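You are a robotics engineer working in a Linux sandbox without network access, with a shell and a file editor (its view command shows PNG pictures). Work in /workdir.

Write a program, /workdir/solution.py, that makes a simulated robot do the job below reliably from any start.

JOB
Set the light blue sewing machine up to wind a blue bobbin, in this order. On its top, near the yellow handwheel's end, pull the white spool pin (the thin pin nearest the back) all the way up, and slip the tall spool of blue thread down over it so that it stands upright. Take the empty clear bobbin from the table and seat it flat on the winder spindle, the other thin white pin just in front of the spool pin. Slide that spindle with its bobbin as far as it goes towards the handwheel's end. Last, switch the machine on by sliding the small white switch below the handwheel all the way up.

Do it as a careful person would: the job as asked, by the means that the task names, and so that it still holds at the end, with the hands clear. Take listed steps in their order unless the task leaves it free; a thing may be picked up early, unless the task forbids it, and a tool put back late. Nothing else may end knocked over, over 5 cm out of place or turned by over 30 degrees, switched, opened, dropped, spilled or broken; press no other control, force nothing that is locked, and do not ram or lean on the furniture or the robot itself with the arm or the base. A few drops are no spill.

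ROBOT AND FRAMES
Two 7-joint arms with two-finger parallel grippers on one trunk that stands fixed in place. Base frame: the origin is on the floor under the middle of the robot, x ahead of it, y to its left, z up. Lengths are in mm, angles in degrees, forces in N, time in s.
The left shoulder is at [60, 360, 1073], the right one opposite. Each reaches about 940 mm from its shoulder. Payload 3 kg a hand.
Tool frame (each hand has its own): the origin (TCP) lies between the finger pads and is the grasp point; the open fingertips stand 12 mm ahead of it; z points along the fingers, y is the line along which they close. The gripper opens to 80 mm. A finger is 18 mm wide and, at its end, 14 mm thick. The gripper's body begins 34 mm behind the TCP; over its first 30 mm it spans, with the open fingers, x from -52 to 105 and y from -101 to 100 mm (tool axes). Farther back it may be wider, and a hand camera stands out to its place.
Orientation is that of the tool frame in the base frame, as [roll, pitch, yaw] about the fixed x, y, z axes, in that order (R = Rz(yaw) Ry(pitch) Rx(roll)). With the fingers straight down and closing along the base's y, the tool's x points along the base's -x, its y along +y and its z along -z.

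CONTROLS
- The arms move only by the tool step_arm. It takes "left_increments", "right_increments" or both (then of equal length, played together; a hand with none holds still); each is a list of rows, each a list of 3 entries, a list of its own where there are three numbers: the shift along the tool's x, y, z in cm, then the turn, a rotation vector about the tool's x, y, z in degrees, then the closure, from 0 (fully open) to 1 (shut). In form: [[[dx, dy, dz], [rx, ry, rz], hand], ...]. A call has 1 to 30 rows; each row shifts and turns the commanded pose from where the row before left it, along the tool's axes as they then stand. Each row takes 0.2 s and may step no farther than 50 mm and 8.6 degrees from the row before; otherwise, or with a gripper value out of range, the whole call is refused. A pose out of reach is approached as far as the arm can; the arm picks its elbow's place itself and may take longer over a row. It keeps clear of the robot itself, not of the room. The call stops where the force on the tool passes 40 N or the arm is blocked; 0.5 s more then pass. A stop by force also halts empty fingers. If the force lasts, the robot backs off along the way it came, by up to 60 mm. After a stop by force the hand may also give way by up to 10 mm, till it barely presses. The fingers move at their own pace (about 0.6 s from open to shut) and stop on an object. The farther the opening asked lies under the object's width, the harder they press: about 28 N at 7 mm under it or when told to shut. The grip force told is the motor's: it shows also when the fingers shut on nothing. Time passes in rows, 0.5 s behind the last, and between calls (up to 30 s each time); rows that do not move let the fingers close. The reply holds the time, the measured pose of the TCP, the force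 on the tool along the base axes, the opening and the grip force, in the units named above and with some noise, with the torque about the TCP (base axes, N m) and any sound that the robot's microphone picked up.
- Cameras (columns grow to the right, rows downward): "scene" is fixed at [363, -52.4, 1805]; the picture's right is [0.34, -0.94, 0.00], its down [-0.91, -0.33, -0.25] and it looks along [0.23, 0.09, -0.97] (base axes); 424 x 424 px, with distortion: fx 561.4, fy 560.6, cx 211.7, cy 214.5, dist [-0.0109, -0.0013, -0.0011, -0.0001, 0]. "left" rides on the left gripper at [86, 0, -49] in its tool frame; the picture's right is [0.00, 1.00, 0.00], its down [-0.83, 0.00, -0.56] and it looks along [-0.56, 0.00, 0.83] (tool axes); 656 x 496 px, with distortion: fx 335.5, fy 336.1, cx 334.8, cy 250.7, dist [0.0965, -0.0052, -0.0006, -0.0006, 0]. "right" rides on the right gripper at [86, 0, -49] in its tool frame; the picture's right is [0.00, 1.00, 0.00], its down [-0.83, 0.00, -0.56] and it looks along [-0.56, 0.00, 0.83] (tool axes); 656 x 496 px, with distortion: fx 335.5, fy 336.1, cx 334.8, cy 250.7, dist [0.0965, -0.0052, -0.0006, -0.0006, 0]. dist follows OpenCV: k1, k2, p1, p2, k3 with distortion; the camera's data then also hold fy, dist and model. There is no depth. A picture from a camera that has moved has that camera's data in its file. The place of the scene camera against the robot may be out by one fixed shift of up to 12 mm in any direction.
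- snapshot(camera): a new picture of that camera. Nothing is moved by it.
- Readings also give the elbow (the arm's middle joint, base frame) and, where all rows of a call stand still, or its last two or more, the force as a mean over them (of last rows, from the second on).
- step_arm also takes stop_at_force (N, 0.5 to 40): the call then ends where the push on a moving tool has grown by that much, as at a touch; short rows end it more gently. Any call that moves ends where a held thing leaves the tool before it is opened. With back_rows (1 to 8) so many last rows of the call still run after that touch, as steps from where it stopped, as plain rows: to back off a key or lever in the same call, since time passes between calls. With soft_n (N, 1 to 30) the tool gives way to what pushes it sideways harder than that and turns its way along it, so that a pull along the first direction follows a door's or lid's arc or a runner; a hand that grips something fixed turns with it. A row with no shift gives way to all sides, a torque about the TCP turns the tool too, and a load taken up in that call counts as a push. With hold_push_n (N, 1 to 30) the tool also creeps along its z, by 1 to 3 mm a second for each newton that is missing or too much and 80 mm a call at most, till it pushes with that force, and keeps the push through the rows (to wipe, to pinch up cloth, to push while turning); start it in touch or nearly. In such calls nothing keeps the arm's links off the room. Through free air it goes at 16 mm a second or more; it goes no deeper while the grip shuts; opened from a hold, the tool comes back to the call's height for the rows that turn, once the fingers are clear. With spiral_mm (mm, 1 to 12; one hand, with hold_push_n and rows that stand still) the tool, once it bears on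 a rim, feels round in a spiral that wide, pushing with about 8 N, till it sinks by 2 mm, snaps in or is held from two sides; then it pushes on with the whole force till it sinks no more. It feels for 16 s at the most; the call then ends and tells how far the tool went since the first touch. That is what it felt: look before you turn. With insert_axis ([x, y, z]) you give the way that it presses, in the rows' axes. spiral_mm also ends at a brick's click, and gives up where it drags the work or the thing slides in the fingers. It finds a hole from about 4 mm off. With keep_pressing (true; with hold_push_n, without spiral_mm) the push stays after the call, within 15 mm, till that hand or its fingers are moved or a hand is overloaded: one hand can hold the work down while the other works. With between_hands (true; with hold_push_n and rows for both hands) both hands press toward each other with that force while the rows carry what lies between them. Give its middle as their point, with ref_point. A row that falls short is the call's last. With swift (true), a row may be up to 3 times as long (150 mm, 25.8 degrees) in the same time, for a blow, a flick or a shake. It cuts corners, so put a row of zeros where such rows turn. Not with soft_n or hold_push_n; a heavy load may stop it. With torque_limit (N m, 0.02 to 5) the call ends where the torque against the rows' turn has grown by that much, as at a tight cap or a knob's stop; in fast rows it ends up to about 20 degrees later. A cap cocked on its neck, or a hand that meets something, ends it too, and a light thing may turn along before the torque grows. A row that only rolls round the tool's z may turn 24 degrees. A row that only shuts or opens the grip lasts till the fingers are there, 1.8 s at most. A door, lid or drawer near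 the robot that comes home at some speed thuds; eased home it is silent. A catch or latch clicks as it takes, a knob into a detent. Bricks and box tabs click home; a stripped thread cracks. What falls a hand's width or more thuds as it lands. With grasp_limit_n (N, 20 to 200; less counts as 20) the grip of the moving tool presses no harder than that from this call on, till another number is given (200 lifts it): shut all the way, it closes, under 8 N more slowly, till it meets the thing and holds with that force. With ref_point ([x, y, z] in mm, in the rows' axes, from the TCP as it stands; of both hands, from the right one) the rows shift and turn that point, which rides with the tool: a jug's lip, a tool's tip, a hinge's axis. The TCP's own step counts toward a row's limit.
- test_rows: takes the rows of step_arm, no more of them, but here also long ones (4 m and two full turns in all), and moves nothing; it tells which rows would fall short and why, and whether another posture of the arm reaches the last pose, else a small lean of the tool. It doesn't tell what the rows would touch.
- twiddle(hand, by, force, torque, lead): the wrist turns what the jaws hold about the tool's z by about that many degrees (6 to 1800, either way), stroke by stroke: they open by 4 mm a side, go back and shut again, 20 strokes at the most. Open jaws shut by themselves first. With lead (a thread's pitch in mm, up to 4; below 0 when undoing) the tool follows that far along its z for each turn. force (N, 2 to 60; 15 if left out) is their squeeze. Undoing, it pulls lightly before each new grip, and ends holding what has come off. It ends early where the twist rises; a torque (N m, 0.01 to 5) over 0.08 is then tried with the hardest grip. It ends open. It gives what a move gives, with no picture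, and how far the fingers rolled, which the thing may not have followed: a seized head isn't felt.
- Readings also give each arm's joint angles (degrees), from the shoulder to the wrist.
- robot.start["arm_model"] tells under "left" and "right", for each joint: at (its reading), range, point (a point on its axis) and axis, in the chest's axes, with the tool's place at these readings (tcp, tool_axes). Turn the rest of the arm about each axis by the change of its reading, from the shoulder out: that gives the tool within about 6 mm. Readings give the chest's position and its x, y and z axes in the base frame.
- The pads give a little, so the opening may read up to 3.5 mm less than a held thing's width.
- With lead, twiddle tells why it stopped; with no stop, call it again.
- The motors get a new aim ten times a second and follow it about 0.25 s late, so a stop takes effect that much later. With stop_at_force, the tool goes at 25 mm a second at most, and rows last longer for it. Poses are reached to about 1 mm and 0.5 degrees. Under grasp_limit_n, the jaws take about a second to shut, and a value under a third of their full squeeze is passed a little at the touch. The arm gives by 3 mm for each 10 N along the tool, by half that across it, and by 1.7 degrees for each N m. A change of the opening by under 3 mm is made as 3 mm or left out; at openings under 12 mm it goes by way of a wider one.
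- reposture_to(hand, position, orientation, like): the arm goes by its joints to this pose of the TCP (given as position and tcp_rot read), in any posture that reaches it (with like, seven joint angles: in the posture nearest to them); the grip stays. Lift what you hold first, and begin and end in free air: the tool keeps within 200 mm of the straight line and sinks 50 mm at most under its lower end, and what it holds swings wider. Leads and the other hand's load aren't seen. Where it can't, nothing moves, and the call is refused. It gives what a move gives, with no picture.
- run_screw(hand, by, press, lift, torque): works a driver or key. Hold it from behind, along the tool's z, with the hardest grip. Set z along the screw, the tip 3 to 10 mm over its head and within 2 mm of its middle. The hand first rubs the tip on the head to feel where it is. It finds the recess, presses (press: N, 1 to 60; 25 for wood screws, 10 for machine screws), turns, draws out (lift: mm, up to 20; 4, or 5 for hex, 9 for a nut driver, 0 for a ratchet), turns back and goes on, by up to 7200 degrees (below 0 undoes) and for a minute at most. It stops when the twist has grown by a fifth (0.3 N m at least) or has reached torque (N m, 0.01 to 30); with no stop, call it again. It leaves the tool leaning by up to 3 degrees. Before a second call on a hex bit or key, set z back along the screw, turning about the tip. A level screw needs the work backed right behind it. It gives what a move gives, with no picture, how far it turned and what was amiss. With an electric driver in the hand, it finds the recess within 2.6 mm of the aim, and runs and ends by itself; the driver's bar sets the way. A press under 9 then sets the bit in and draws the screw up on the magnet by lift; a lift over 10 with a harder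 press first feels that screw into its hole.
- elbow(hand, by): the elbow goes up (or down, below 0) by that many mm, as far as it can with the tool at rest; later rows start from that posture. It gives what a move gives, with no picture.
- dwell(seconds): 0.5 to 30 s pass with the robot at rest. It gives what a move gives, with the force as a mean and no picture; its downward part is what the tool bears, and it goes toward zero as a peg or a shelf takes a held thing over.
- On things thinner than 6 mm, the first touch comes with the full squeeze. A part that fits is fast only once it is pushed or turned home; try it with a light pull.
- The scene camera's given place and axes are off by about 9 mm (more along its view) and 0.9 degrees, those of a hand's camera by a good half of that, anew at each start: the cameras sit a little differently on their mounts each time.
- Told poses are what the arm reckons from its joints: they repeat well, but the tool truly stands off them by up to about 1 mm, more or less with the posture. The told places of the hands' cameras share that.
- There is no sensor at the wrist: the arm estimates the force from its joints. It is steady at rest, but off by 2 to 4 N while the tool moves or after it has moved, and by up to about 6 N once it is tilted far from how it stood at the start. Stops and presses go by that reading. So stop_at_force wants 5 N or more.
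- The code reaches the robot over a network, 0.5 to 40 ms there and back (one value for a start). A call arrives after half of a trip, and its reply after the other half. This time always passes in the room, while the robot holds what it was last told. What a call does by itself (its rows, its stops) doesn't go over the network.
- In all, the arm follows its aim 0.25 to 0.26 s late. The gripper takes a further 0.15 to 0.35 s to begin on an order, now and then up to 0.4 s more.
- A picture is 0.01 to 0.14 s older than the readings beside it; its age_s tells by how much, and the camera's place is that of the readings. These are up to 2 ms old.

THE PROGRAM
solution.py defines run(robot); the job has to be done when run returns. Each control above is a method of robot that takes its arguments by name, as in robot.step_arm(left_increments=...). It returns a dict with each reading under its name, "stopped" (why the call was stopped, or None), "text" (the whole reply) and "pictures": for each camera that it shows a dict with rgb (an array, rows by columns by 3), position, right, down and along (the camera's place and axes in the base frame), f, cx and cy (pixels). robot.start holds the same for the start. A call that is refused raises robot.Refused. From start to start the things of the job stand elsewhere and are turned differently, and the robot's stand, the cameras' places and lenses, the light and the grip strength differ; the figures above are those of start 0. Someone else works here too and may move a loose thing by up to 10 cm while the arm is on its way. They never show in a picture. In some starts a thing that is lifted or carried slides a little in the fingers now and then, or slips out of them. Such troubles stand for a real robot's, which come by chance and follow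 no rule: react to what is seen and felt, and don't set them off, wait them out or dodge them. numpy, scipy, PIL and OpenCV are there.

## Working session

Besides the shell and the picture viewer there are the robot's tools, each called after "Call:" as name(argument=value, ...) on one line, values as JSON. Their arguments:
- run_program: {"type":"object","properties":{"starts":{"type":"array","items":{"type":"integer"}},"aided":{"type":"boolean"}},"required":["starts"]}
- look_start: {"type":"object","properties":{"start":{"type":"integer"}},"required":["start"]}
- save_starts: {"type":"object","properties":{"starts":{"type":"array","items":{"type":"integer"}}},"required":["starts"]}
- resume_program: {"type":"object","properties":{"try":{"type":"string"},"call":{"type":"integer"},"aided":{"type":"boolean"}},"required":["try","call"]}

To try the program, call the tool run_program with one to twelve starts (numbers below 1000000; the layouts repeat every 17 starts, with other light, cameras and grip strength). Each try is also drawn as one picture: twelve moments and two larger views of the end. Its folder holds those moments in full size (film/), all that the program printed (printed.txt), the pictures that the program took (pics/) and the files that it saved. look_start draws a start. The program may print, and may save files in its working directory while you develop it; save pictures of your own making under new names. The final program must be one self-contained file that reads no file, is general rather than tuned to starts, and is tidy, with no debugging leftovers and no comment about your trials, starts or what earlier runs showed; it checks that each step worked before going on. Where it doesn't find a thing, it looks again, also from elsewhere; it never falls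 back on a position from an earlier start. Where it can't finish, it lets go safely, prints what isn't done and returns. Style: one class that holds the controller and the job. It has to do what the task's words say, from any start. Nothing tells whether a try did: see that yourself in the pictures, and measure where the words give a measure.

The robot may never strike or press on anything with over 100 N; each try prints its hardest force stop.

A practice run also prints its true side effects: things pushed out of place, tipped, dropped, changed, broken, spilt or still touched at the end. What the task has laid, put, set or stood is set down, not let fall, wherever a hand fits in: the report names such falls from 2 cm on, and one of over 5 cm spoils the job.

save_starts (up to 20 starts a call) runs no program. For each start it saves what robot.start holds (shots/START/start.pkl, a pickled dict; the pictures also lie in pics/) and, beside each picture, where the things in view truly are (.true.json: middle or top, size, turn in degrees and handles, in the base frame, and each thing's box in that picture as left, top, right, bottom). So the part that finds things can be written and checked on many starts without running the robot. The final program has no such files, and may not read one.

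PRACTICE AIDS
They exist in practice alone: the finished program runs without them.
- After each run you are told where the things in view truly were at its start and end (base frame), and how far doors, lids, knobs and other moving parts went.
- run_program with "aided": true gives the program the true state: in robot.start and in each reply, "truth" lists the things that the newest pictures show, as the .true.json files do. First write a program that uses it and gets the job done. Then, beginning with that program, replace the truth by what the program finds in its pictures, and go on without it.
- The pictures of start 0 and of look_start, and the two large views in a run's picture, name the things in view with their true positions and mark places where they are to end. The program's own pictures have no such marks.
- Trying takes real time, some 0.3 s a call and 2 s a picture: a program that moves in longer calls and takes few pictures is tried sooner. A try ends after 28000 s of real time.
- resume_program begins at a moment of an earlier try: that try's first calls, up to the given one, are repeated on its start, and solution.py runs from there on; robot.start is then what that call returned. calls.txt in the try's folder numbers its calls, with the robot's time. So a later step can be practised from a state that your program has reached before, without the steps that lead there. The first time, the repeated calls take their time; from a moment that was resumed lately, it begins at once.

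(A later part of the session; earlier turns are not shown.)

View /workdir/dev/m0.png

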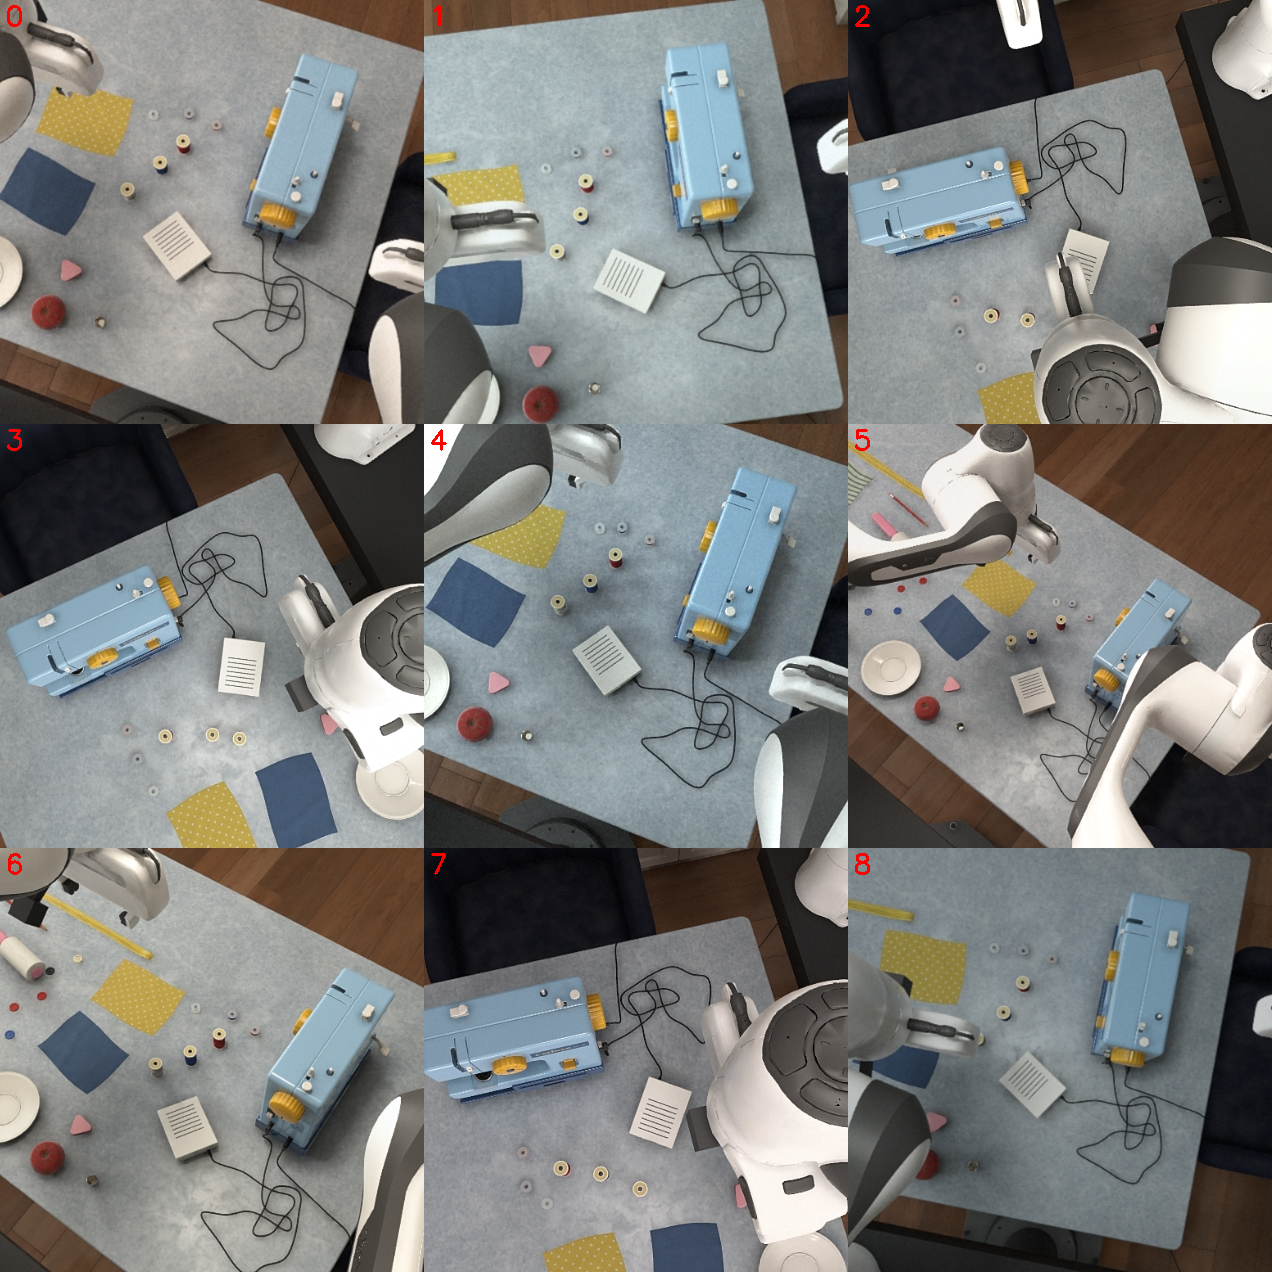

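View /workdir/dev/m1.png

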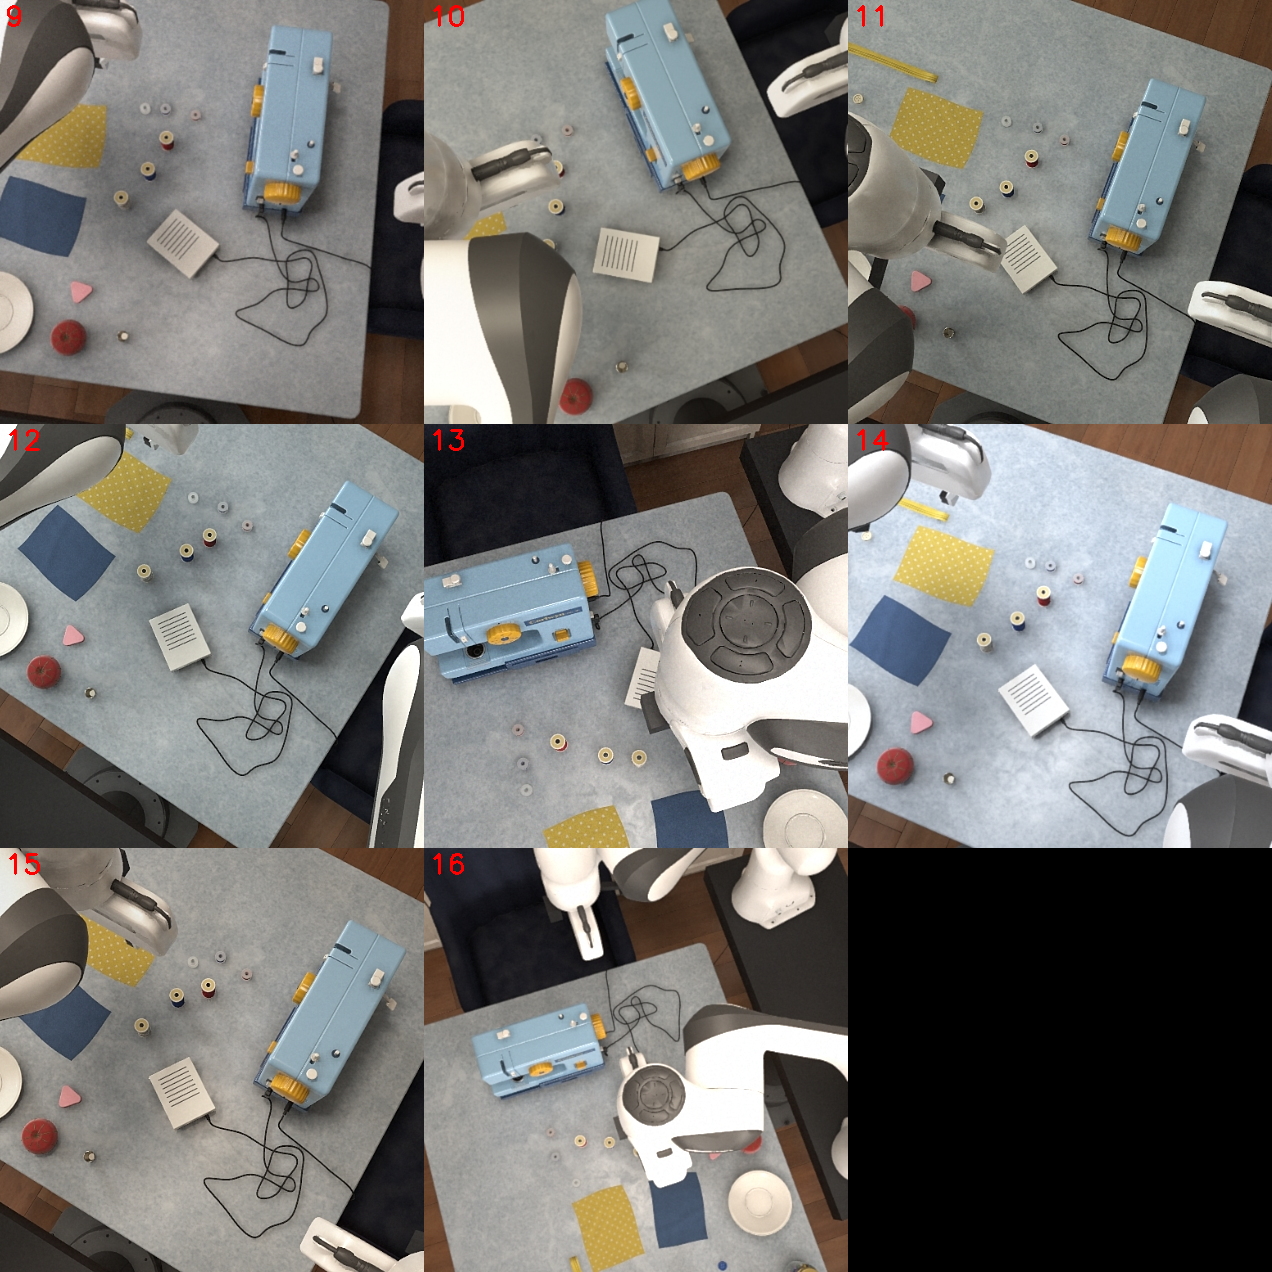

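```bash
cd /workdir; python3 -c "
import pickle, json, numpy as np
for s in range(17):
    d=pickle.load(open(f'shots/{s}/start.pkl','rb'))
    T={}
    for c in ['scene','left','right']:
        for t in json.load(open(f'shots/{s}/pics/000_{c}.true.json'))['things']:
            T[(t['name'],tuple(t.get('centre',t.get('top'))))]=t
    print('---',s,d['left_position'],d['left_tcp_rot'],d['right_position'],d['right_tcp_rot'],d['chest position'],d['pictures']['scene']['position'],d['pictures']['scene']['along'],d['pictures']['left']['f'])
    for (n,c),t in sorted(T.items()):
        if n in ('handwheel','spool pin','thread spool','empty bobbin','sewing machine','power switch','winder spindle','spool pin seat','winder spindle seat') or n not in ('stitch dial','power plug','pedal plug','reverse lever','tension dial','presser foot lever'):
            print('   ',n,c,t.get('size',''),t.get('yaw',''),t.get('foot_top_z',''),t.get('handles',''),t.get('shut_open',''),t.get('now',''))
"
```

```text
--- 0 [580.4, 254.1, 1196.7] [-179.9, 0.0, -180.0] [499.5, -288.4, 1164.5] [-180.0, 0.0, -180.0] [0.1, 0.1, 1073.0] [ 363.   -52.4 1805. ] [ 0.2342  0.0851 -0.9684] 335.5
    empty bobbin (745.0, 207.0, 756.0) [20.0, 20.0, 12.0] 53.0 [750.0, 762.0]   
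    handwheel (580.0, -87.0, 940.0)    [[578.0, -87.0, 940.0]] [0.0, 360.0] -0.0
    power switch (587.0, -59.0, 853.0)    [[585.0, -59.0, 853.0]] [0.0, 10.0] -0.0
    sewing machine (727.0, -87.0, 875.0) [272.0, 109.0, 251.0] -180.0 [750.0, 1001.0]   
    spool pin (650.0, -117.0, 978.0)    [[650.0, -117.0, 994.0]] [0.0, 32.0] -0.0
    spool pin seat (650.0, -117.0, 986.0) [30.0, 30.0] -180.0    
    thread spool (575.0, 190.0, 772.0) [26.0, 26.0, 44.0] 180.0 [750.0, 794.0]   
    thread spool (645.0, 151.0, 772.0) [26.0, 26.0, 44.0] 108.0 [750.0, 794.0]   
    winder spindle (630.0, -94.0, 995.0)     [0.0, 360.0] -0.0
    winder spindle seat (630.0, -94.0, 990.0) [24.0, 24.0] -180.0    
--- 1 [496.2, 133.7, 1257.5] [-180.0, 0.1, 179.9] [555.0, -345.4, 1196.9] [-180.0, 0.0, 180.0] [-0.3, 0.0, 1073.0] [ 380.8  -30.5 1797.4] [ 0.2186 -0.0278 -0.9754] 335.5
    empty bobbin (746.0, 101.0, 756.0) [20.0, 20.0, 12.0] 38.0 [750.0, 762.0]   
    handwheel (580.0, -187.0, 940.0)    [[578.0, -187.0, 940.0]] [0.0, 360.0] -0.0
    power switch (587.0, -159.0, 853.0)    [[585.0, -159.0, 853.0]] [0.0, 10.0] -0.0
    sewing machine (727.0, -187.0, 875.0) [272.0, 109.0, 251.0] -180.0 [750.0, 1001.0]   
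    spool pin (650.0, -217.0, 978.0)    [[650.0, -217.0, 994.0]] [0.0, 32.0] -0.0
    spool pin seat (650.0, -217.0, 986.0) [30.0, 30.0] -180.0    
    thread spool (638.0, 41.0, 772.0) [26.0, 26.0, 44.0] -25.0 [750.0, 794.0]   
    winder spindle (630.0, -194.0, 995.0)     [0.0, 360.0] -0.0
    winder spindle seat (630.0, -194.0, 990.0) [24.0, 24.0] -180.0    
--- 2 [550.9, 77.3, 1195.0] [-180.0, 0.0, -180.0] [530.1, -341.5, 1246.1] [-180.0, 0.1, -180.0] [-0.0, -0.0, 1072.9] [ 562.4   11.7 1808.3] [-0.0298 -0.1088 -0.9936] 335.5
    empty bobbin (747.0, 117.0, 756.0) [20.0, 20.0, 12.0] -45.0 [750.0, 762.0]   
    handwheel (580.0, -187.0, 940.0)    [[578.0, -187.0, 940.0]] [0.0, 360.0] -0.0
    pedal tread (509.0, -33.0, 772.0)    [[496.0, -53.0, 782.0]] [0.0, 7.0] -0.0
    power switch (587.0, -159.0, 853.0)    [[585.0, -159.0, 853.0]] [0.0, 10.0] -0.0
    sewing machine (727.0, -187.0, 875.0) [272.0, 109.0, 251.0] -180.0 [750.0, 1001.0]   
    spool pin (650.0, -217.0, 978.0)    [[650.0, -217.0, 994.0]] [0.0, 32.0] -0.0
    spool pin seat (650.0, -217.0, 986.0) [30.0, 30.0] -180.0    
    thread spool (575.0, 90.0, 772.0) [26.0, 26.0, 44.0] 180.0 [750.0, 794.0]   
    thread spool (635.0, 50.0, 772.0) [26.0, 26.0, 44.0] -180.0 [750.0, 794.0]   
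    winder spindle (630.0, -194.0, 995.0)     [0.0, 360.0] -0.0
    winder spindle seat (630.0, -194.0, 990.0) [24.0, 24.0] -180.0    
--- 3 [472.7, 109.6, 1201.5] [179.9, -0.1, 180.0] [484.0, -358.5, 1164.4] [180.0, 0.0, 179.9] [0.0, -0.2, 1073.0] [ 603.1  113.7 1816. ] [-0.0725 -0.1493 -0.9861] 335.5
    empty bobbin (768.0, 159.0, 756.0) [20.0, 20.0, 12.0] -176.0 [750.0, 762.0]   
    handwheel (580.0, -137.0, 940.0)    [[578.0, -137.0, 940.0]] [0.0, 360.0] -0.0
    pedal tread (509.0, 17.0, 772.0)    [[496.0, -3.0, 782.0]] [0.0, 7.0] -0.0
    power switch (587.0, -109.0, 853.0)    [[585.0, -109.0, 853.0]] [0.0, 10.0] -0.0
    sewing machine (727.0, -137.0, 875.0) [272.0, 109.0, 251.0] 180.0 [750.0, 1001.0]   
    spool pin (650.0, -167.0, 978.0)    [[650.0, -167.0, 994.0]] [0.0, 32.0] -0.0
    spool pin seat (650.0, -167.0, 986.0) [30.0, 30.0] 180.0    
    thread spool (575.0, 140.0, 772.0) [26.0, 26.0, 44.0] 180.0 [750.0, 794.0]   
    thread spool (618.0, 111.0, 772.0) [26.0, 26.0, 44.0] -97.0 [750.0, 794.0]   
    winder spindle (630.0, -144.0, 995.0)     [0.0, 360.0] -0.0
    winder spindle seat (630.0, -144.0, 990.0) [24.0, 24.0] 180.0    
--- 4 [624.0, 124.4, 1202.5] [-180.0, -0.1, 179.9] [473.8, -297.9, 1195.2] [179.9, -0.1, 180.0] [0.0, 0.1, 1072.9] [ 344.6 -106.5 1785.7] [ 0.2133  0.0821 -0.9735] 335.5
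    empty bobbin (754.0, 131.0, 756.0) [20.0, 20.0, 12.0] -52.0 [750.0, 762.0]   
    handwheel (580.0, -137.0, 940.0)    [[578.0, -137.0, 940.0]] [0.0, 360.0] -0.0
    power switch (587.0, -109.0, 853.0)    [[585.0, -109.0, 853.0]] [0.0, 10.0] -0.0
    sewing machine (727.0, -137.0, 875.0) [272.0, 109.0, 251.0] -180.0 [750.0, 1001.0]   
    spool pin (650.0, -167.0, 978.0)    [[650.0, -167.0, 994.0]] [0.0, 32.0] -0.0
    spool pin seat (650.0, -167.0, 986.0) [30.0, 30.0] -180.0    
    thread spool (575.0, 140.0, 772.0) [26.0, 26.0, 44.0] 180.0 [750.0, 794.0]   
    thread spool (635.0, 100.0, 772.0) [26.0, 26.0, 44.0] -180.0 [750.0, 794.0]   
    thread spool (700.0, 75.0, 772.0) [26.0, 26.0, 44.0] -180.0 [750.0, 794.0]   
    winder spindle (630.0, -144.0, 995.0)     [0.0, 360.0] -0.0
    winder spindle seat (630.0, -144.0, 990.0) [24.0, 24.0] -180.0    
--- 5 [666.2, 132.6, 1180.6] [180.0, 0.0, -180.0] [573.4, -355.8, 1241.0] [180.0, 0.1, 179.9] [-0.1, 0.2, 1073.0] [ 217.3 -303.  2096.1] [ 0.3262  0.2541 -0.9105] 335.5
    empty bobbin (799.0, 128.0, 756.0) [20.0, 20.0, 12.0] 141.0 [750.0, 762.0]   
    handwheel (630.0, -137.0, 940.0)    [[628.0, -137.0, 940.0]] [0.0, 360.0] -0.0
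    pedal tread (559.0, 17.0, 772.0)    [[546.0, -3.0, 782.0]] [0.0, 7.0] -0.0
    power switch (637.0, -109.0, 853.0)    [[635.0, -109.0, 853.0]] [0.0, 10.0] -0.0
    sewing machine (777.0, -137.0, 875.0) [272.0, 109.0, 251.0] -180.0 [750.0, 1001.0]   
    spool pin (700.0, -167.0, 978.0)    [[700.0, -167.0, 994.0]] [0.0, 32.0] -0.0
    spool pin seat (700.0, -167.0, 986.0) [30.0, 30.0] -180.0    
    thread spool (625.0, 140.0, 772.0) [26.0, 26.0, 44.0] 180.0 [750.0, 794.0]   
    thread spool (671.0, 109.0, 772.0) [26.0, 26.0, 44.0] -144.0 [750.0, 794.0]   
    thread spool (750.0, 75.0, 772.0) [26.0, 26.0, 44.0] -180.0 [750.0, 794.0]   
    winder spindle (680.0, -144.0, 995.0)     [0.0, 360.0] -0.0
    winder spindle seat (680.0, -144.0, 990.0) [24.0, 24.0] -180.0    
--- 6 [552.0, 198.5, 1260.5] [-180.0, 0.0, 179.9] [524.6, -327.7, 1161.7] [-180.0, 0.0, -180.0] [0.1, -0.1, 1073.0] [ 238.  -190.5 1790.2] [ 0.3782  0.2567 -0.8894] 335.5
    empty bobbin (742.0, 214.0, 756.0) [20.0, 20.0, 12.0] 108.0 [750.0, 762.0]   
    handwheel (580.0, -87.0, 940.0)    [[578.0, -87.0, 940.0]] [0.0, 360.0] -0.0
    power switch (587.0, -59.0, 853.0)    [[585.0, -59.0, 853.0]] [0.0, 10.0] -0.0
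    sewing machine (727.0, -87.0, 875.0) [272.0, 109.0, 251.0] 180.0 [750.0, 1001.0]   
    spool pin (650.0, -117.0, 978.0)    [[650.0, -117.0, 994.0]] [0.0, 32.0] -0.0
    spool pin seat (650.0, -117.0, 986.0) [30.0, 30.0] 180.0    
    thread spool (635.0, 150.0, 772.0) [26.0, 26.0, 44.0] 180.0 [750.0, 794.0]   
    winder spindle (630.0, -94.0, 995.0)     [0.0, 360.0] -0.0
    winder spindle seat (630.0, -94.0, 990.0) [24.0, 24.0] 180.0    
--- 7 [472.5, 110.6, 1245.7] [180.0, 0.0, -180.0] [552.5, -361.3, 1250.1] [180.0, 0.0, 180.0] [-0.3, -0.1, 1073.1] [ 578.2  155.5 1784.6] [-0.0526 -0.2298 -0.9718] 335.5
    empty bobbin (740.0, 127.0, 756.0) [20.0, 20.0, 12.0] -10.0 [750.0, 762.0]   
    handwheel (580.0, -137.0, 940.0)    [[578.0, -137.0, 940.0]] [0.0, 360.0] -0.0
    power switch (587.0, -109.0, 853.0)    [[585.0, -109.0, 853.0]] [0.0, 10.0] -0.0
    spool pin (650.0, -167.0, 978.0)    [[650.0, -167.0, 994.0]] [0.0, 32.0] -0.0
    spool pin seat (650.0, -167.0, 986.0) [30.0, 30.0] -180.0    
    thread spool (635.0, 100.0, 772.0) [26.0, 26.0, 44.0] -180.0 [750.0, 794.0]   
    winder spindle (630.0, -144.0, 995.0)     [0.0, 360.0] -0.0
    winder spindle seat (630.0, -144.0, 990.0) [24.0, 24.0] -180.0    
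--- 8 [535.4, 213.7, 1198.2] [-180.0, 0.0, -180.0] [612.2, -262.2, 1258.9] [-179.9, 0.0, 180.0] [-0.0, -0.0, 1073.0] [ 493.1   13.1 1835.8] [ 0.0662  0.0126 -0.9977] 335.5
    empty bobbin (765.0, 199.0, 756.0) [20.0, 20.0, 12.0] 158.0 [750.0, 762.0]   
    handwheel (580.0, -87.0, 940.0)    [[578.0, -87.0, 940.0]] [0.0, 360.0] -0.0
    power switch (587.0, -59.0, 853.0)    [[585.0, -59.0, 853.0]] [0.0, 10.0] -0.0
    sewing machine (727.0, -87.0, 875.0) [272.0, 109.0, 251.0] 180.0 [750.0, 1001.0]   
    spool pin (650.0, -117.0, 978.0)    [[650.0, -117.0, 994.0]] [0.0, 32.0] -0.0
    spool pin seat (650.0, -117.0, 986.0) [30.0, 30.0] 180.0    
    thread spool (575.0, 190.0, 772.0) [26.0, 26.0, 44.0] 180.0 [750.0, 794.0]   
    thread spool (635.0, 150.0, 772.0) [26.0, 26.0, 44.0] 180.0 [750.0, 794.0]   
    winder spindle (630.0, -94.0, 995.0)     [0.0, 360.0] -0.0
    winder spindle seat (630.0, -94.0, 990.0) [24.0, 24.0] 180.0    
--- 9 [651.4, 162.1, 1181.9] [-180.0, 0.0, 180.0] [505.3, -318.8, 1205.1] [-180.0, 0.0, 180.0] [-0.0, -0.0, 1072.9] [ 360.2  -54.  1796.8] [ 0.2139  0.0295 -0.9764] 335.5
    empty bobbin (767.0, 130.0, 756.0) [20.0, 20.0, 12.0] -74.0 [750.0, 762.0]   
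    handwheel (580.0, -137.0, 940.0)    [[578.0, -137.0, 940.0]] [0.0, 360.0] -0.0
    power switch (587.0, -109.0, 853.0)    [[585.0, -109.0, 853.0]] [0.0, 10.0] -0.0
    sewing machine (727.0, -137.0, 875.0) [272.0, 109.0, 251.0] -180.0 [750.0, 1001.0]   
    spool pin (650.0, -167.0, 978.0)    [[650.0, -167.0, 994.0]] [0.0, 32.0] -0.0
    spool pin seat (650.0, -167.0, 986.0) [30.0, 30.0] -180.0    
    thread spool (575.0, 140.0, 772.0) [26.0, 26.0, 44.0] 180.0 [750.0, 794.0]   
    thread spool (635.0, 100.0, 772.0) [26.0, 26.0, 44.0] -180.0 [750.0, 794.0]   
    thread spool (700.0, 75.0, 772.0) [26.0, 26.0, 44.0] -180.0 [750.0, 794.0]   
    winder spindle (630.0, -144.0, 995.0)     [0.0, 360.0] -0.0
    winder spindle seat (630.0, -144.0, 990.0) [24.0, 24.0] -180.0    
    wound bobbin (770.0, 90.0, 756.0) [20.0, 20.0, 12.0] -180.0 [750.0, 762.0]   
--- 10 [586.5, 151.3, 1230.6] [180.0, 0.0, 180.0] [579.3, -281.5, 1160.2] [179.8, 0.0, 179.8] [-0.2, 0.1, 1073.0] [ 476.    21.2 1804.1] [ 0.1077 -0.0444 -0.9932] 335.5
    empty bobbin (773.0, 131.0, 756.0) [20.0, 20.0, 12.0] -98.0 [750.0, 762.0]   
    handwheel (580.0, -137.0, 940.0)    [[578.0, -137.0, 940.0]] [0.0, 360.0] -0.0
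    power switch (587.0, -109.0, 853.0)    [[585.0, -109.0, 853.0]] [0.0, 10.0] -0.0
    presser foot (800.0, -162.0, 843.0)     [0.0, 8.0] -0.0
    sewing machine (727.0, -137.0, 875.0) [272.0, 109.0, 251.0] -180.0 [750.0, 1001.0]   
    spool pin (650.0, -167.0, 978.0)    [[650.0, -167.0, 994.0]] [0.0, 32.0] -0.0
    spool pin seat (650.0, -167.0, 986.0) [30.0, 30.0] -180.0    
    thread spool (635.0, 100.0, 772.0) [26.0, 26.0, 44.0] -180.0 [750.0, 794.0]   
    winder spindle (630.0, -144.0, 995.0)     [0.0, 360.0] -0.0
    winder spindle seat (630.0, -144.0, 990.0) [24.0, 24.0] -180.0    
--- 11 [514.6, 144.3, 1213.9] [180.0, 0.0, 180.0] [541.8, -247.2, 1229.3] [180.0, 0.0, 179.9] [0.1, -0.1, 1073.2] [ 489.2  -29.4 1818.7] [ 0.1543  0.0568 -0.9864] 335.5
    empty bobbin (811.0, 205.0, 756.0) [20.0, 20.0, 12.0] -19.0 [750.0, 762.0]   
    handwheel (630.0, -87.0, 940.0)    [[628.0, -87.0, 940.0]] [0.0, 360.0] -0.0
    power switch (637.0, -59.0, 853.0)    [[635.0, -59.0, 853.0]] [0.0, 10.0] -0.0
    sewing machine (777.0, -87.0, 875.0) [272.0, 109.0, 251.0] 180.0 [750.0, 1001.0]   
    spool pin (700.0, -117.0, 978.0)    [[700.0, -117.0, 994.0]] [0.0, 32.0] -0.0
    spool pin seat (700.0, -117.0, 986.0) [30.0, 30.0] 180.0    
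    thread spool (675.0, 148.0, 772.0) [26.0, 26.0, 44.0] 102.0 [750.0, 794.0]   
    winder spindle (680.0, -94.0, 995.0)     [0.0, 360.0] -0.0
    winder spindle seat (680.0, -94.0, 990.0) [24.0, 24.0] 180.0    
--- 12 [652.8, 212.7, 1219.8] [-180.0, 0.0, -180.0] [641.4, -273.6, 1177.2] [180.0, 0.0, 179.9] [-0.0, 0.1, 1073.0] [ 452.7  -54.9 1823.3] [ 0.1006  0.0657 -0.9928] 335.5
    empty bobbin (755.0, 200.0, 756.0) [20.0, 20.0, 12.0] 180.0 [750.0, 762.0]   
    handwheel (580.0, -87.0, 940.0)    [[578.0, -87.0, 940.0]] [0.0, 360.0] -0.0
    power switch (587.0, -59.0, 853.0)    [[585.0, -59.0, 853.0]] [0.0, 10.0] -0.0
    presser foot (800.0, -112.0, 843.0)     [0.0, 8.0] -0.0
    sewing machine (727.0, -87.0, 875.0) [272.0, 109.0, 251.0] 180.0 [750.0, 1001.0]   
    spool pin (650.0, -117.0, 978.0)    [[650.0, -117.0, 994.0]] [0.0, 32.0] -0.0
    spool pin seat (650.0, -117.0, 986.0) [30.0, 30.0] 180.0    
    thread spool (651.0, 145.0, 772.0) [26.0, 26.0, 44.0] 153.0 [750.0, 794.0]   
    winder spindle (630.0, -94.0, 995.0)     [0.0, 360.0] -0.0
    winder spindle seat (630.0, -94.0, 990.0) [24.0, 24.0] 180.0    
--- 13 [528.3, 92.8, 1181.9] [180.0, 0.0, -180.0] [513.0, -393.7, 1177.3] [-180.0, 0.0, 180.0] [-0.0, 0.0, 1072.8] [ 620.8  166.5 1770.9] [-0.0842 -0.2903 -0.9532] 335.5
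    empty bobbin (775.0, 85.0, 756.0) [20.0, 20.0, 12.0] 36.0 [750.0, 762.0]   
    handwheel (580.0, -187.0, 940.0)    [[578.0, -187.0, 940.0]] [0.0, 360.0] -0.0
    pedal tread (509.0, -33.0, 772.0)    [[496.0, -53.0, 782.0]] [0.0, 7.0] -0.0
    power switch (587.0, -159.0, 853.0)    [[585.0, -159.0, 853.0]] [0.0, 10.0] -0.0
    sewing machine (727.0, -187.0, 875.0) [272.0, 109.0, 251.0] -180.0 [750.0, 1001.0]   
    spool pin (650.0, -217.0, 978.0)    [[650.0, -217.0, 994.0]] [0.0, 32.0] -0.0
    spool pin seat (650.0, -217.0, 986.0) [30.0, 30.0] -180.0    
    thread spool (575.0, 90.0, 772.0) [26.0, 26.0, 44.0] 180.0 [750.0, 794.0]   
    thread spool (628.0, 70.0, 772.0) [26.0, 26.0, 44.0] 57.0 [750.0, 794.0]   
    winder spindle (630.0, -194.0, 995.0)     [0.0, 360.0] -0.0
    winder spindle seat (630.0, -194.0, 990.0) [24.0, 24.0] -180.0    
--- 14 [617.6, 191.5, 1196.6] [179.9, -0.1, -179.9] [448.4, -289.4, 1167.7] [180.0, -0.1, -179.9] [-0.1, -0.1, 1073.0] [ 321.4 -112.1 1768.4] [ 0.2997  0.1116 -0.9475] 335.5
    empty bobbin (763.0, 130.0, 756.0) [20.0, 20.0, 12.0] 142.0 [750.0, 762.0]   
    handwheel (580.0, -137.0, 940.0)    [[578.0, -137.0, 940.0]] [0.0, 360.0] -0.0
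    pedal cord (466.0, -178.0, 753.0)      
    power switch (587.0, -109.0, 853.0)    [[585.0, -109.0, 853.0]] [0.0, 10.0] -0.0
    sewing machine (727.0, -137.0, 875.0) [272.0, 109.0, 251.0] -180.0 [750.0, 1001.0]   
    spool pin (650.0, -167.0, 978.0)    [[650.0, -167.0, 994.0]] [0.0, 32.0] -0.0
    spool pin seat (650.0, -167.0, 986.0) [30.0, 30.0] -180.0    
    thread spool (575.0, 140.0, 772.0) [26.0, 26.0, 44.0] 180.0 [750.0, 794.0]   
    thread spool (635.0, 100.0, 772.0) [26.0, 26.0, 44.0] -180.0 [750.0, 794.0]   
    winder spindle (630.0, -144.0, 995.0)     [0.0, 360.0] -0.0
    winder spindle seat (630.0, -144.0, 990.0) [24.0, 24.0] -180.0    
--- 15 [604.4, 158.9, 1161.6] [-179.9, 0.0, -179.8] [419.4, -300.9, 1192.7] [-179.9, 0.1, -179.9] [-0.1, 0.0, 1072.9] [ 426.7  -98.  1797.4] [ 0.1654  0.0932 -0.9818] 335.5
    empty bobbin (735.0, 130.0, 756.0) [20.0, 20.0, 12.0] 90.0 [750.0, 762.0]   
    foot pedal (506.0, 13.0, 761.0) [74.0, 116.0, 22.0] 147.0 [750.0, 772.0]   
    handwheel (580.0, -137.0, 940.0)    [[578.0, -137.0, 940.0]] [0.0, 360.0] -0.0
    pedal tread (509.0, 17.0, 772.0)    [[496.0, -3.0, 782.0]] [0.0, 7.0] -0.0
    power switch (587.0, -109.0, 853.0)    [[585.0, -109.0, 853.0]] [0.0, 10.0] -0.0
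    sewing machine (727.0, -137.0, 875.0) [272.0, 109.0, 251.0] -180.0 [750.0, 1001.0]   
    spool pin (650.0, -167.0, 978.0)    [[650.0, -167.0, 994.0]] [0.0, 32.0] -0.0
    spool pin seat (650.0, -167.0, 986.0) [30.0, 30.0] -180.0    
    thread spool (575.0, 140.0, 772.0) [26.0, 26.0, 44.0] 180.0 [750.0, 794.0]   
    thread spool (655.0, 115.0, 772.0) [26.0, 26.0, 44.0] 156.0 [750.0, 794.0]   
    thread spool (700.0, 75.0, 772.0) [26.0, 26.0, 44.0] -180.0 [750.0, 794.0]   
    winder spindle (630.0, -144.0, 995.0)     [0.0, 360.0] -0.0
    winder spindle seat (630.0, -144.0, 990.0) [24.0, 24.0] -180.0    
--- 16 [555.8, 178.5, 1231.8] [-180.0, -0.1, 179.9] [557.9, -218.2, 1188.4] [-180.0, 0.0, 180.0] [0.0, 0.0, 1073.0] [ 610.4  265.5 2135. ] [-0.0615 -0.1949 -0.9789] 335.5
    empty bobbin (740.0, 214.0, 756.0) [20.0, 20.0, 12.0] 42.0 [750.0, 762.0]   
    handwheel (580.0, -87.0, 940.0)    [[578.0, -87.0, 940.0]] [0.0, 360.0] -0.0
    power switch (587.0, -59.0, 853.0)    [[585.0, -59.0, 853.0]] [0.0, 10.0] -0.0
    presser foot (800.0, -112.0, 843.0)     [0.0, 8.0] -0.0
    sewing machine (727.0, -87.0, 875.0) [272.0, 109.0, 251.0] 180.0 [750.0, 1001.0]   
    spool pin (650.0, -117.0, 978.0)    [[650.0, -117.0, 994.0]] [0.0, 32.0] -0.0
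    spool pin seat (650.0, -117.0, 986.0) [30.0, 30.0] 180.0    
    thread spool (635.0, 150.0, 772.0) [26.0, 26.0, 44.0] 180.0 [750.0, 794.0]   
    winder spindle (630.0, -94.0, 995.0)     [0.0, 360.0] -0.0
    winder spindle seat (630.0, -94.0, 990.0) [24.0, 24.0] 180.0    
```

```bash
cd /workdir; cat > dev/base.py <<'EOF'
import numpy as np, cv2, pickle, time
from scipy.spatial.transform import Rotation as Rot

def tool(yaw=0.0, lean=0.0):
    """camera side towards -x at yaw 0; lean>0 tips the fingers towards the camera's side"""
    return (Rot.from_euler('z', yaw, degrees=True) * Rot.from_euler('y', 180+lean, degrees=True)).as_matrix()

class Base:
    def __init__(s, robot):
        s.r = robot; s.last = robot.start
        s.grip = {h: 1-robot.start[h+'_finger_gap']/80 for h in ('left','right')}
        s.grip = {h: min(1,max(0,v)) for h,v in s.grip.items()}
        s.n=0
    def pose(s, h):
        return np.array(s.last[h+'_position'],float), Rot.from_euler('xyz', s.last[h+'_tcp_rot'], degrees=True).as_matrix()
    def rows(s, h, p, R, step=40, turn=8):
        p0,R0 = s.pose(h)
        if R is None: R=R0
        rv = Rot.from_matrix(R0.T@R).as_rotvec(degrees=True)
        d = np.array(p,float)-p0
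        n = int(max(1,np.ceil(np.linalg.norm(d)/step), np.ceil(np.linalg.norm(rv)/turn)))
        out=[]; Rc=R0
        for i in range(n):
            out.append([list(map(float,Rc.T@d/n/10)), list(map(float,rv/n)), s.grip[h]])
            Rc = Rc@Rot.from_rotvec(rv/n,degrees=True).as_matrix()
        return out
    def move(s, h, p, R=None, step=40, quiet=False, **kw):
        rows = s.rows(h,p,R,step)
        for i in range(0,len(rows),30):
            t=time.time()
            s.last = s.r.step_arm(**{h+'_increments':rows[i:i+30]}, **kw)
            if s.last['stopped']: break
        if not quiet: print(h,'->',np.round(p,1),'at',s.last[h+'_position'],s.last[h+'_tcp_rot'],'F',s.last[h+'_contact_force'],'gap',s.last[h+'_finger_gap'],'stop',s.last['stopped'],'t',s.last['clock'], list(s.last.get('pictures',{})))
        return s.last
    def jaws(s,h,gap,**kw):
        s.grip[h]=float(1-gap/80)
        s.last=s.r.step_arm(**{h+'_increments':[[[0,0,0],[0,0,0],s.grip[h]]]*2},**kw)
        print(h,'jaws',gap,'->',s.last[h+'_finger_gap'],s.last[h+'_grasp_force'],'F',s.last[h+'_contact_force'],s.last[h+'_position'],s.last['stopped'])
    def snap(s,c,tag=''):
        rep=s.r.snapshot(camera=c)
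        pic=rep['pictures'][c]
        d={k:rep[k] for k in rep if k not in('pictures',)}
        d['pic']=dict(pic); d['cam']=c
        pickle.dump(d,open(f'snap_{s.n:02d}_{c}_{tag}.pkl','wb')); s.n+=1
        return pic
    def truth(s,name):
        T=s.r.start['truth']
        if isinstance(T,dict): T=T.get('things',T)
        return [t for t in T if t['name']==name]
EOF
cat > dev/e1.py <<'EOF'
def run(robot):
    b=Base(robot)
    print(type(robot.start.get('truth')), str(robot.start.get('truth'))[:300])
    pin=np.array([650,-117,994.]); 
    b.move('right',[640,-110,1150],tool(0)); print(b.last['text']); print(b.last.keys())
    b.snap('right')
    b.move('right',[640,-105,1040],tool(0)); b.snap('right')
    b.move('right',[640,-105,1040],tool(90)); b.snap('right')
    b.move('right',[640,-105,1040],tool(45)); b.jaws('right',0); b.snap('right')
    b.move('right',[520,-60,1060],tool(0)); 
    b.move('right',[540,-59,900],tool(0,-20)); b.snap('right'); b.snap('left')
    b.move('right',[480,-59,1100],tool(0)); 
    b.move('right',[450,-300,1160],tool(0)); 
    b.move('left',[700,180,950],tool(0)); b.snap('left')
    b.move('left',[745,207,800],tool(0)); b.snap('left'); b.snap('right')
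    b.move('left',[645,151,840],tool(0)); b.snap('left')
    b.snap('scene')
EOF
cat dev/base.py dev/e1.py > solution.py
```

```text
(no output)
```

Call:
run_program(starts=[0], aided=true)

```text
start 0: the program ran to its end; ended at 21 s after 23 calls; force stops 0; side effects: spool pin was not taken as far as it goes; power switch was not taken as far as it goes; picture: runs/002_start0/film.png
truly, at the start (base frame, mm): spool pin middle [650.0, -117.0, 978.0], slid to -0.0 (shut 0.0, open 32.0); thread spool middle [645.0, 151.0, 772.0], turned 108.0 degrees; spool pin seat top [650.0, -117.0, 986.0], turned -180.0 degrees; empty bobbin middle [745.0, 207.0, 756.0], turned 53.0 degrees; winder spindle seat top [630.0, -94.0, 990.0], turned -180.0 degrees; power switch middle [587.0, -59.0, 853.0], slid to -0.0 (shut 0.0, open 10.0); winder spindle middle [630.0, -94.0, 995.0], turned to -0.0 degrees (shut 0.0, open 360.0); handwheel middle [580.0, -87.0, 940.0], turned to -0.0 degrees (shut 0.0, open 360.0); stitch dial middle [726.0, -30.0, 947.0], turned to 40.0 degrees (shut 0.0, open 280.0); sewing machine middle [727.0, -87.0, 875.0], turned -180.0 degrees; power plug middle [580.0, -107.0, 802.0], turned -90.0 degrees; pedal plug middle [582.0, -65.0, 809.0], turned -90.0 degrees; reverse lever middle [645.0, -37.0, 851.0], slid to -0.0 (shut 0.0, open 12.0); tension dial middle [783.0, -46.0, 954.0], turned to 80.0 degrees (shut 0.0, open 160.0); presser foot lever middle [799.0, -159.0, 885.0], turned to -0.0 degrees (shut 0.0, open 55.0); thread spool middle [575.0, 190.0, 772.0], turned 180.0 degrees
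truly, at the end (base frame, mm): spool pin middle [650.0, -117.0, 978.0], slid to -0.0 (shut 0.0, open 32.0); thread spool middle [645.0, 151.0, 772.0], turned 108.0 degrees; spool pin seat top [650.0, -117.0, 986.0], turned -180.0 degrees; empty bobbin middle [745.0, 207.0, 756.0], turned 53.0 degrees; winder spindle seat top [630.0, -94.0, 990.0], turned -180.0 degrees; power switch middle [587.0, -59.0, 853.0], slid to -0.0 (shut 0.0, open 10.0); thread spool middle [700.0, 125.0, 772.0], turned -180.0 degrees; thread spool middle [575.0, 190.0, 772.0], turned 180.0 degrees; wound bobbin middle [770.0, 140.0, 756.0], turned -180.0 degrees; wound bobbin middle [765.0, 80.0, 756.0], turned -180.0 degrees; pedal tread middle [509.0, 67.0, 772.0], turned to -0.0 degrees (shut 0.0, open 7.0); foot pedal middle [506.0, 63.0, 761.0], turned 147.0 degrees; reverse lever middle [645.0, -37.0, 851.0], slid to -0.0 (shut 0.0, open 12.0); dotted cotton patch middle [698.0, 336.0, 751.0], its own corners [[761.0, 424.0, 751.0], [633.0, 418.0, 751.0], [638.0, 251.0, 751.0], [765.0, 258.0, 752.0]], 100% lying open; stitch dial middle [726.0, -30.0, 947.0], turned to 40.0 degrees (shut 0.0, open 280.0); pedal plug middle [582.0, -65.0, 809.0], turned -90.0 degrees
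truly, parts that move: spool pin slides from 0 (shut) to 32 (open) mm: -0 at the start, -0 to -0 on the way, -0 at the end; power switch slides from 0 (shut) to 10 (open) mm: -0 at the start, -0 to -0 on the way, -0 at the end; winder spindle turns from 0 (shut) to 360 (open) degrees: -0 at the start, -0 to -0 on the way, -0 at the end; handwheel turns from 0 (shut) to 360 (open) degrees: -0 at the start, -0 to 6.2 on the way, 4.9 at the end; stitch dial turns from 0 (shut) to 280 (open) degrees: 40 at the start, 40 to 40 on the way, 40 at the end; reverse lever slides from 0 (shut) to 12 (open) mm: -0 at the start, -0 to -0 on the way, -0 at the end; tension dial turns from 0 (shut) to 160 (open) degrees: 80 at the start, 80 to 80 on the way, 80 at the end; presser foot lever turns from 0 (shut) to 55 (open) degrees: -0 at the start, -0 to -0 on the way, -0 at the end
.7 []
clock: 1.7
left_position: [580.1, 253.7, 1196.9]
left_tcp_rot: [-179.9, 0.1, 179.9]
left_contact_force: [0.4, 0.7, 0.8]
left_wrist_torque: [-0.17, 0.08, -0.04]
left_finger_gap: 79.9
left_grasp_force: 0.0
left_joint angles: [5.7, -5.8, 5.4, 106.8, 0.6, 79.0, 11.0]
left_elbow: [108.9, 347.1, 1395.9]
right_position: [639.6, -110.4, 1150.7]
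right_tcp_rot: [-179.9, -0.1, -180.0]
right_contact_force: [0.9, 0.0, 0.9]
right_wrist_torque: [0.09, 0.14, 0.01]
right_finger_gap: 79.9
right_grasp_force: 0.0
right_joint angles: [11.6, 13.3, 13.3, 89.9, -3.2, 77.4, 25.3]
right_elbow: [204.1, -311.1, 1362.1]
right joints allow a turn about the tool's z of: [90.0, -240.0]
chest position: [-0.2, -0.1, 1073.0]
chest axes: [[1.0, 0.0, 0.0003], [0.0, 1.0, 0.0002], [-0.0003, -0.0002, 1.0]]
dict_keys(['stopped', 'text', 'clock', 'left_position', 'left_tcp_rot', 'left_contact_force', 'left_wrist_torque', 'left_finger_gap', 'left_grasp_force', 'left_joint angles', 'left_elbow', 'right_position', 'right_tcp_rot', 'right_contact_force', 'right_wrist_torque', 'right_finger_gap', 'right_grasp_force', 'right_joint angles', 'right_elbow', "right joints allow a turn about the tool's z of", 'chest position', 'chest axes', 'truth', 'pictures'])
right -> [ 640 -105 1040] at [640.2, -104.9, 1040.0] [-180.0, 0.0, -179.9] F [0.4, 0.3, 2.0] gap 79.9 stop None t 2.9 []
right -> [ 640 -105 1040] at [640.4, -104.3, 1039.0] [-180.0, -0.2, -89.8] F [2.2, 1.2, 2.5] gap 79.9 stop None t 5.8 []
right -> [ 640 -105 1040] at [640.2, -105.2, 1040.1] [179.8, 0.3, -135.6] F [1.0, -0.4, 2.2] gap 79.9 stop None t 7.6 []
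right jaws 0 -> 0.0 19.3 F [1.3, -0.9, 2.1] [640.1, -104.8, 1040.6] None
right -> [ 520  -60 1060] at [519.7, -61.1, 1058.9] [179.9, 0.0, -179.9] F [2.8, 1.7, 3.0] gap 0.0 stop None t 10.9 []
right -> [540 -59 900] at [539.6, -57.2, 903.3] [-179.8, 20.3, -179.6] F [-2.3, 4.5, 8.9] gap 0.0 stop None t 12.4 []
right -> [ 480  -59 1100] at [480.9, -61.0, 1097.4] [179.8, 0.0, 179.8] F [0.8, 0.4, -0.3] gap 0.0 stop None t 14.2 []
right -> [ 450 -300 1160] at [449.9, -299.3, 1160.9] [-179.9, -0.3, -180.0] F [0.8, 2.3, -0.2] gap 0.0 stop None t 16.1 []
left -> [700 180 950] at [699.2, 179.9, 951.1] [180.0, 0.0, -180.0] F [-0.5, 1.0, 0.7] gap 79.9 stop None t 18.2 []
left -> [745 207 800] at [746.1, 206.6, 799.9] [-179.9, 0.0, -180.0] F [-1.7, 0.3, 2.3] gap 79.9 stop None t 19.8 []
left -> [645 151 840] at [644.1, 152.2, 838.8] [-180.0, 0.2, -180.0] F [0.1, 0.6, 0.6] gap 79.9 stop None t 21.2 []
```

```bash
cd /workdir; ls runs/002_start0 runs/002_start0/pics; cat runs/002_start0/calls.txt | cut -c1-150| head -30; head -c 600 runs/002_start0/printed.txt
```

```text
runs/002_start0:
calls.txt
film
film.png
pics
printed.txt
snap_00_right_.pkl
snap_01_right_.pkl
snap_02_right_.pkl
snap_03_right_.pkl
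snap_04_right_.pkl
snap_05_left_.pkl
snap_06_left_.pkl
snap_07_left_.pkl
snap_08_right_.pkl
snap_09_left_.pkl
snap_10_scene_.pkl
solution.py

runs/002_start0/pics:
000_left.json
000_left.png
000_right.json
000_right.png
000_scene.json
000_scene.png
002_right.json
002_right.png
004_right.json
004_right.png
007_right.json
007_right.png
010_right.json
010_right.png
014_right.json
014_right.png
015_left.json
015_left.png
020_left.json
020_left.png
022_left.json
022_left.png
023_right.json
023_right.png
026_left.json
026_left.png
027_scene.json
027_scene.png
1 1.7 s step_arm
2 1.8 s snapshot
3 2.9 s step_arm
4 2.9 s snapshot
5 5.8 s step_arm
6 5.9 s snapshot
7 7.6 s step_arm
8 9.1 s step_arm
9 9.2 s snapshot
10 10.9 s step_arm
11 12.4 s step_arm
12 12.4 s snapshot
13 12.5 s snapshot
14 14.2 s step_arm
15 16.1 s step_arm
16 18.2 s step_arm
17 18.3 s snapshot
18 19.8 s step_arm
19 19.8 s snapshot
20 19.9 s snapshot
21 21.2 s step_arm
22 21.2 s snapshot
23 21.2 s snapshot
<class 'list'> [{'name': 'spool pin', 'centre': [650.0, -117.0, 978.0], 'handles': [[650.0, -117.0, 994.0]], 'moves': 'slides', 'axis': [0.0, 0.0, 1.0], 'now': -0.0, 'shut_open': [0.0, 32.0]}, {'name': 'thread spool', 'centre': [645.0, 151.0, 772.0], 'size': [26.0, 26.0, 44.0], 'yaw': 108.0, 'tilt': 0, 'foot_top_z
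right -> [ 640 -110 1150] at [639.6, -110.4, 1150.7] [-179.9, -0.1, -180.0] F [0.9, 0.0, 0.9] gap 79.9 stop None t 1.7 []
clock: 1.7
left_position: [580.1, 253.7, 1196.9]
left_tcp_rot: [-179.9, 0.1, 179.9]
left_contact_force: [0.4, 0.7, 0.8]
left_wrist_torque: [-0.17, 0.08, -0.04]
le
```

View /workdir/runs/002_start0/film.png

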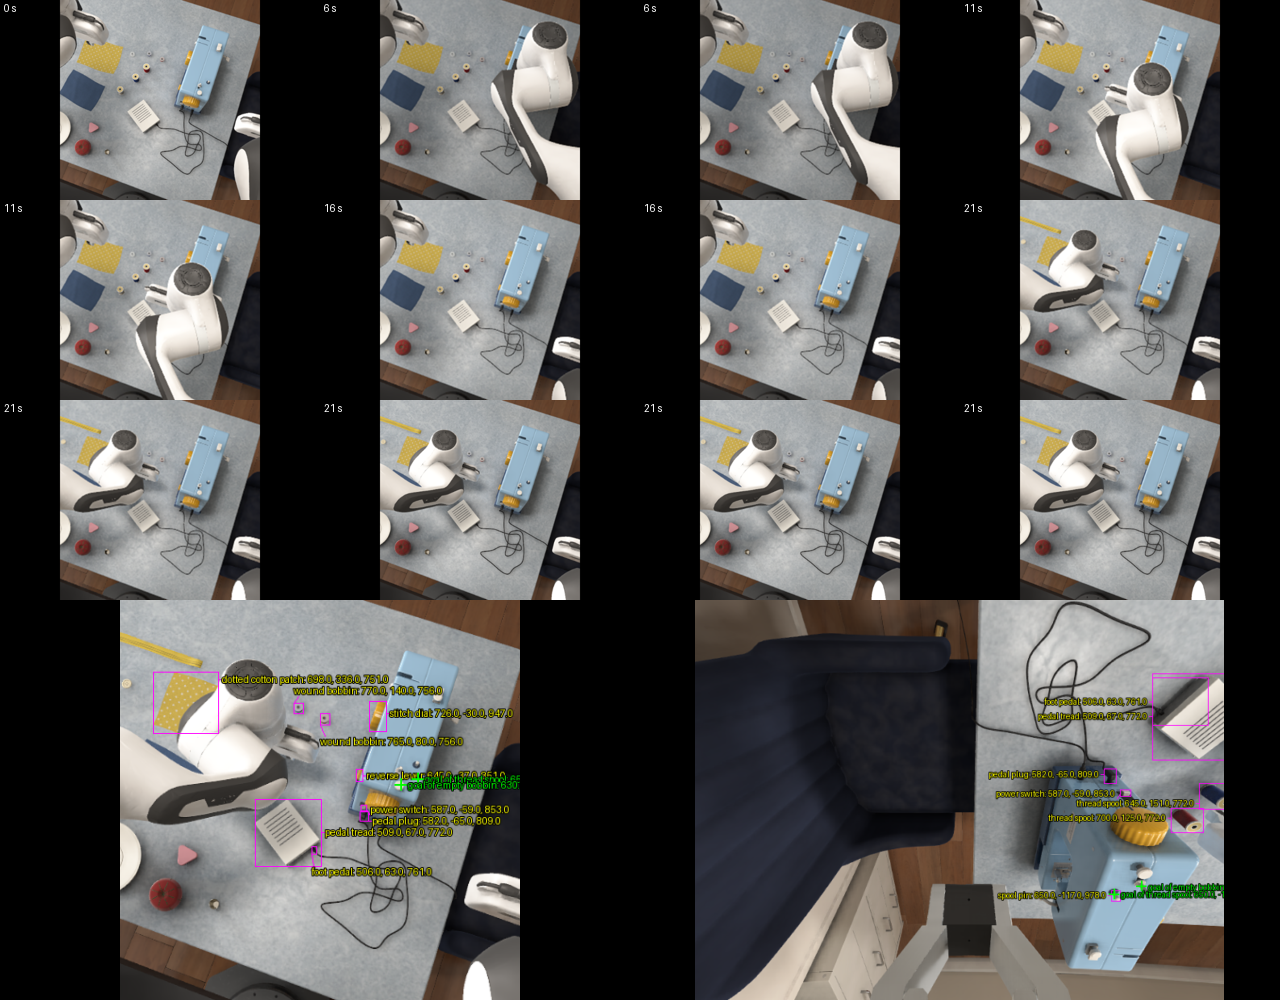

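```bash
cd /workdir; cat > dev/mont.py <<'EOF'
import sys, cv2, numpy as np
out=sys.argv[1]; cols=int(sys.argv[2]); fs=sys.argv[3:]
ims=[]
for f in fs:
    im=cv2.imread(f); c=np.zeros((496,656,3),np.uint8); c[:im.shape[0],:im.shape[1]]=im[:496,:656]
    cv2.putText(c,f.split('/')[-1],(5,15),0,0.5,(0,0,255),1); ims.append(c)
while len(ims)%cols: ims.append(np.zeros_like(ims[0]))
cv2.imwrite(out,np.vstack([np.hstack(ims[i:i+cols]) for i in range(0,len(ims),cols)]))
EOF
P=runs/002_start0/pics; python3 dev/mont.py dev/a.png 2 $P/002_right.png $P/004_right.png $P/007_right.png $P/010_right.png;  python3 dev/mont.py dev/b.png 2 $P/014_right.png $P/020_left.png $P/022_left.png $P/026_left.png
```

```text
(no output)
```

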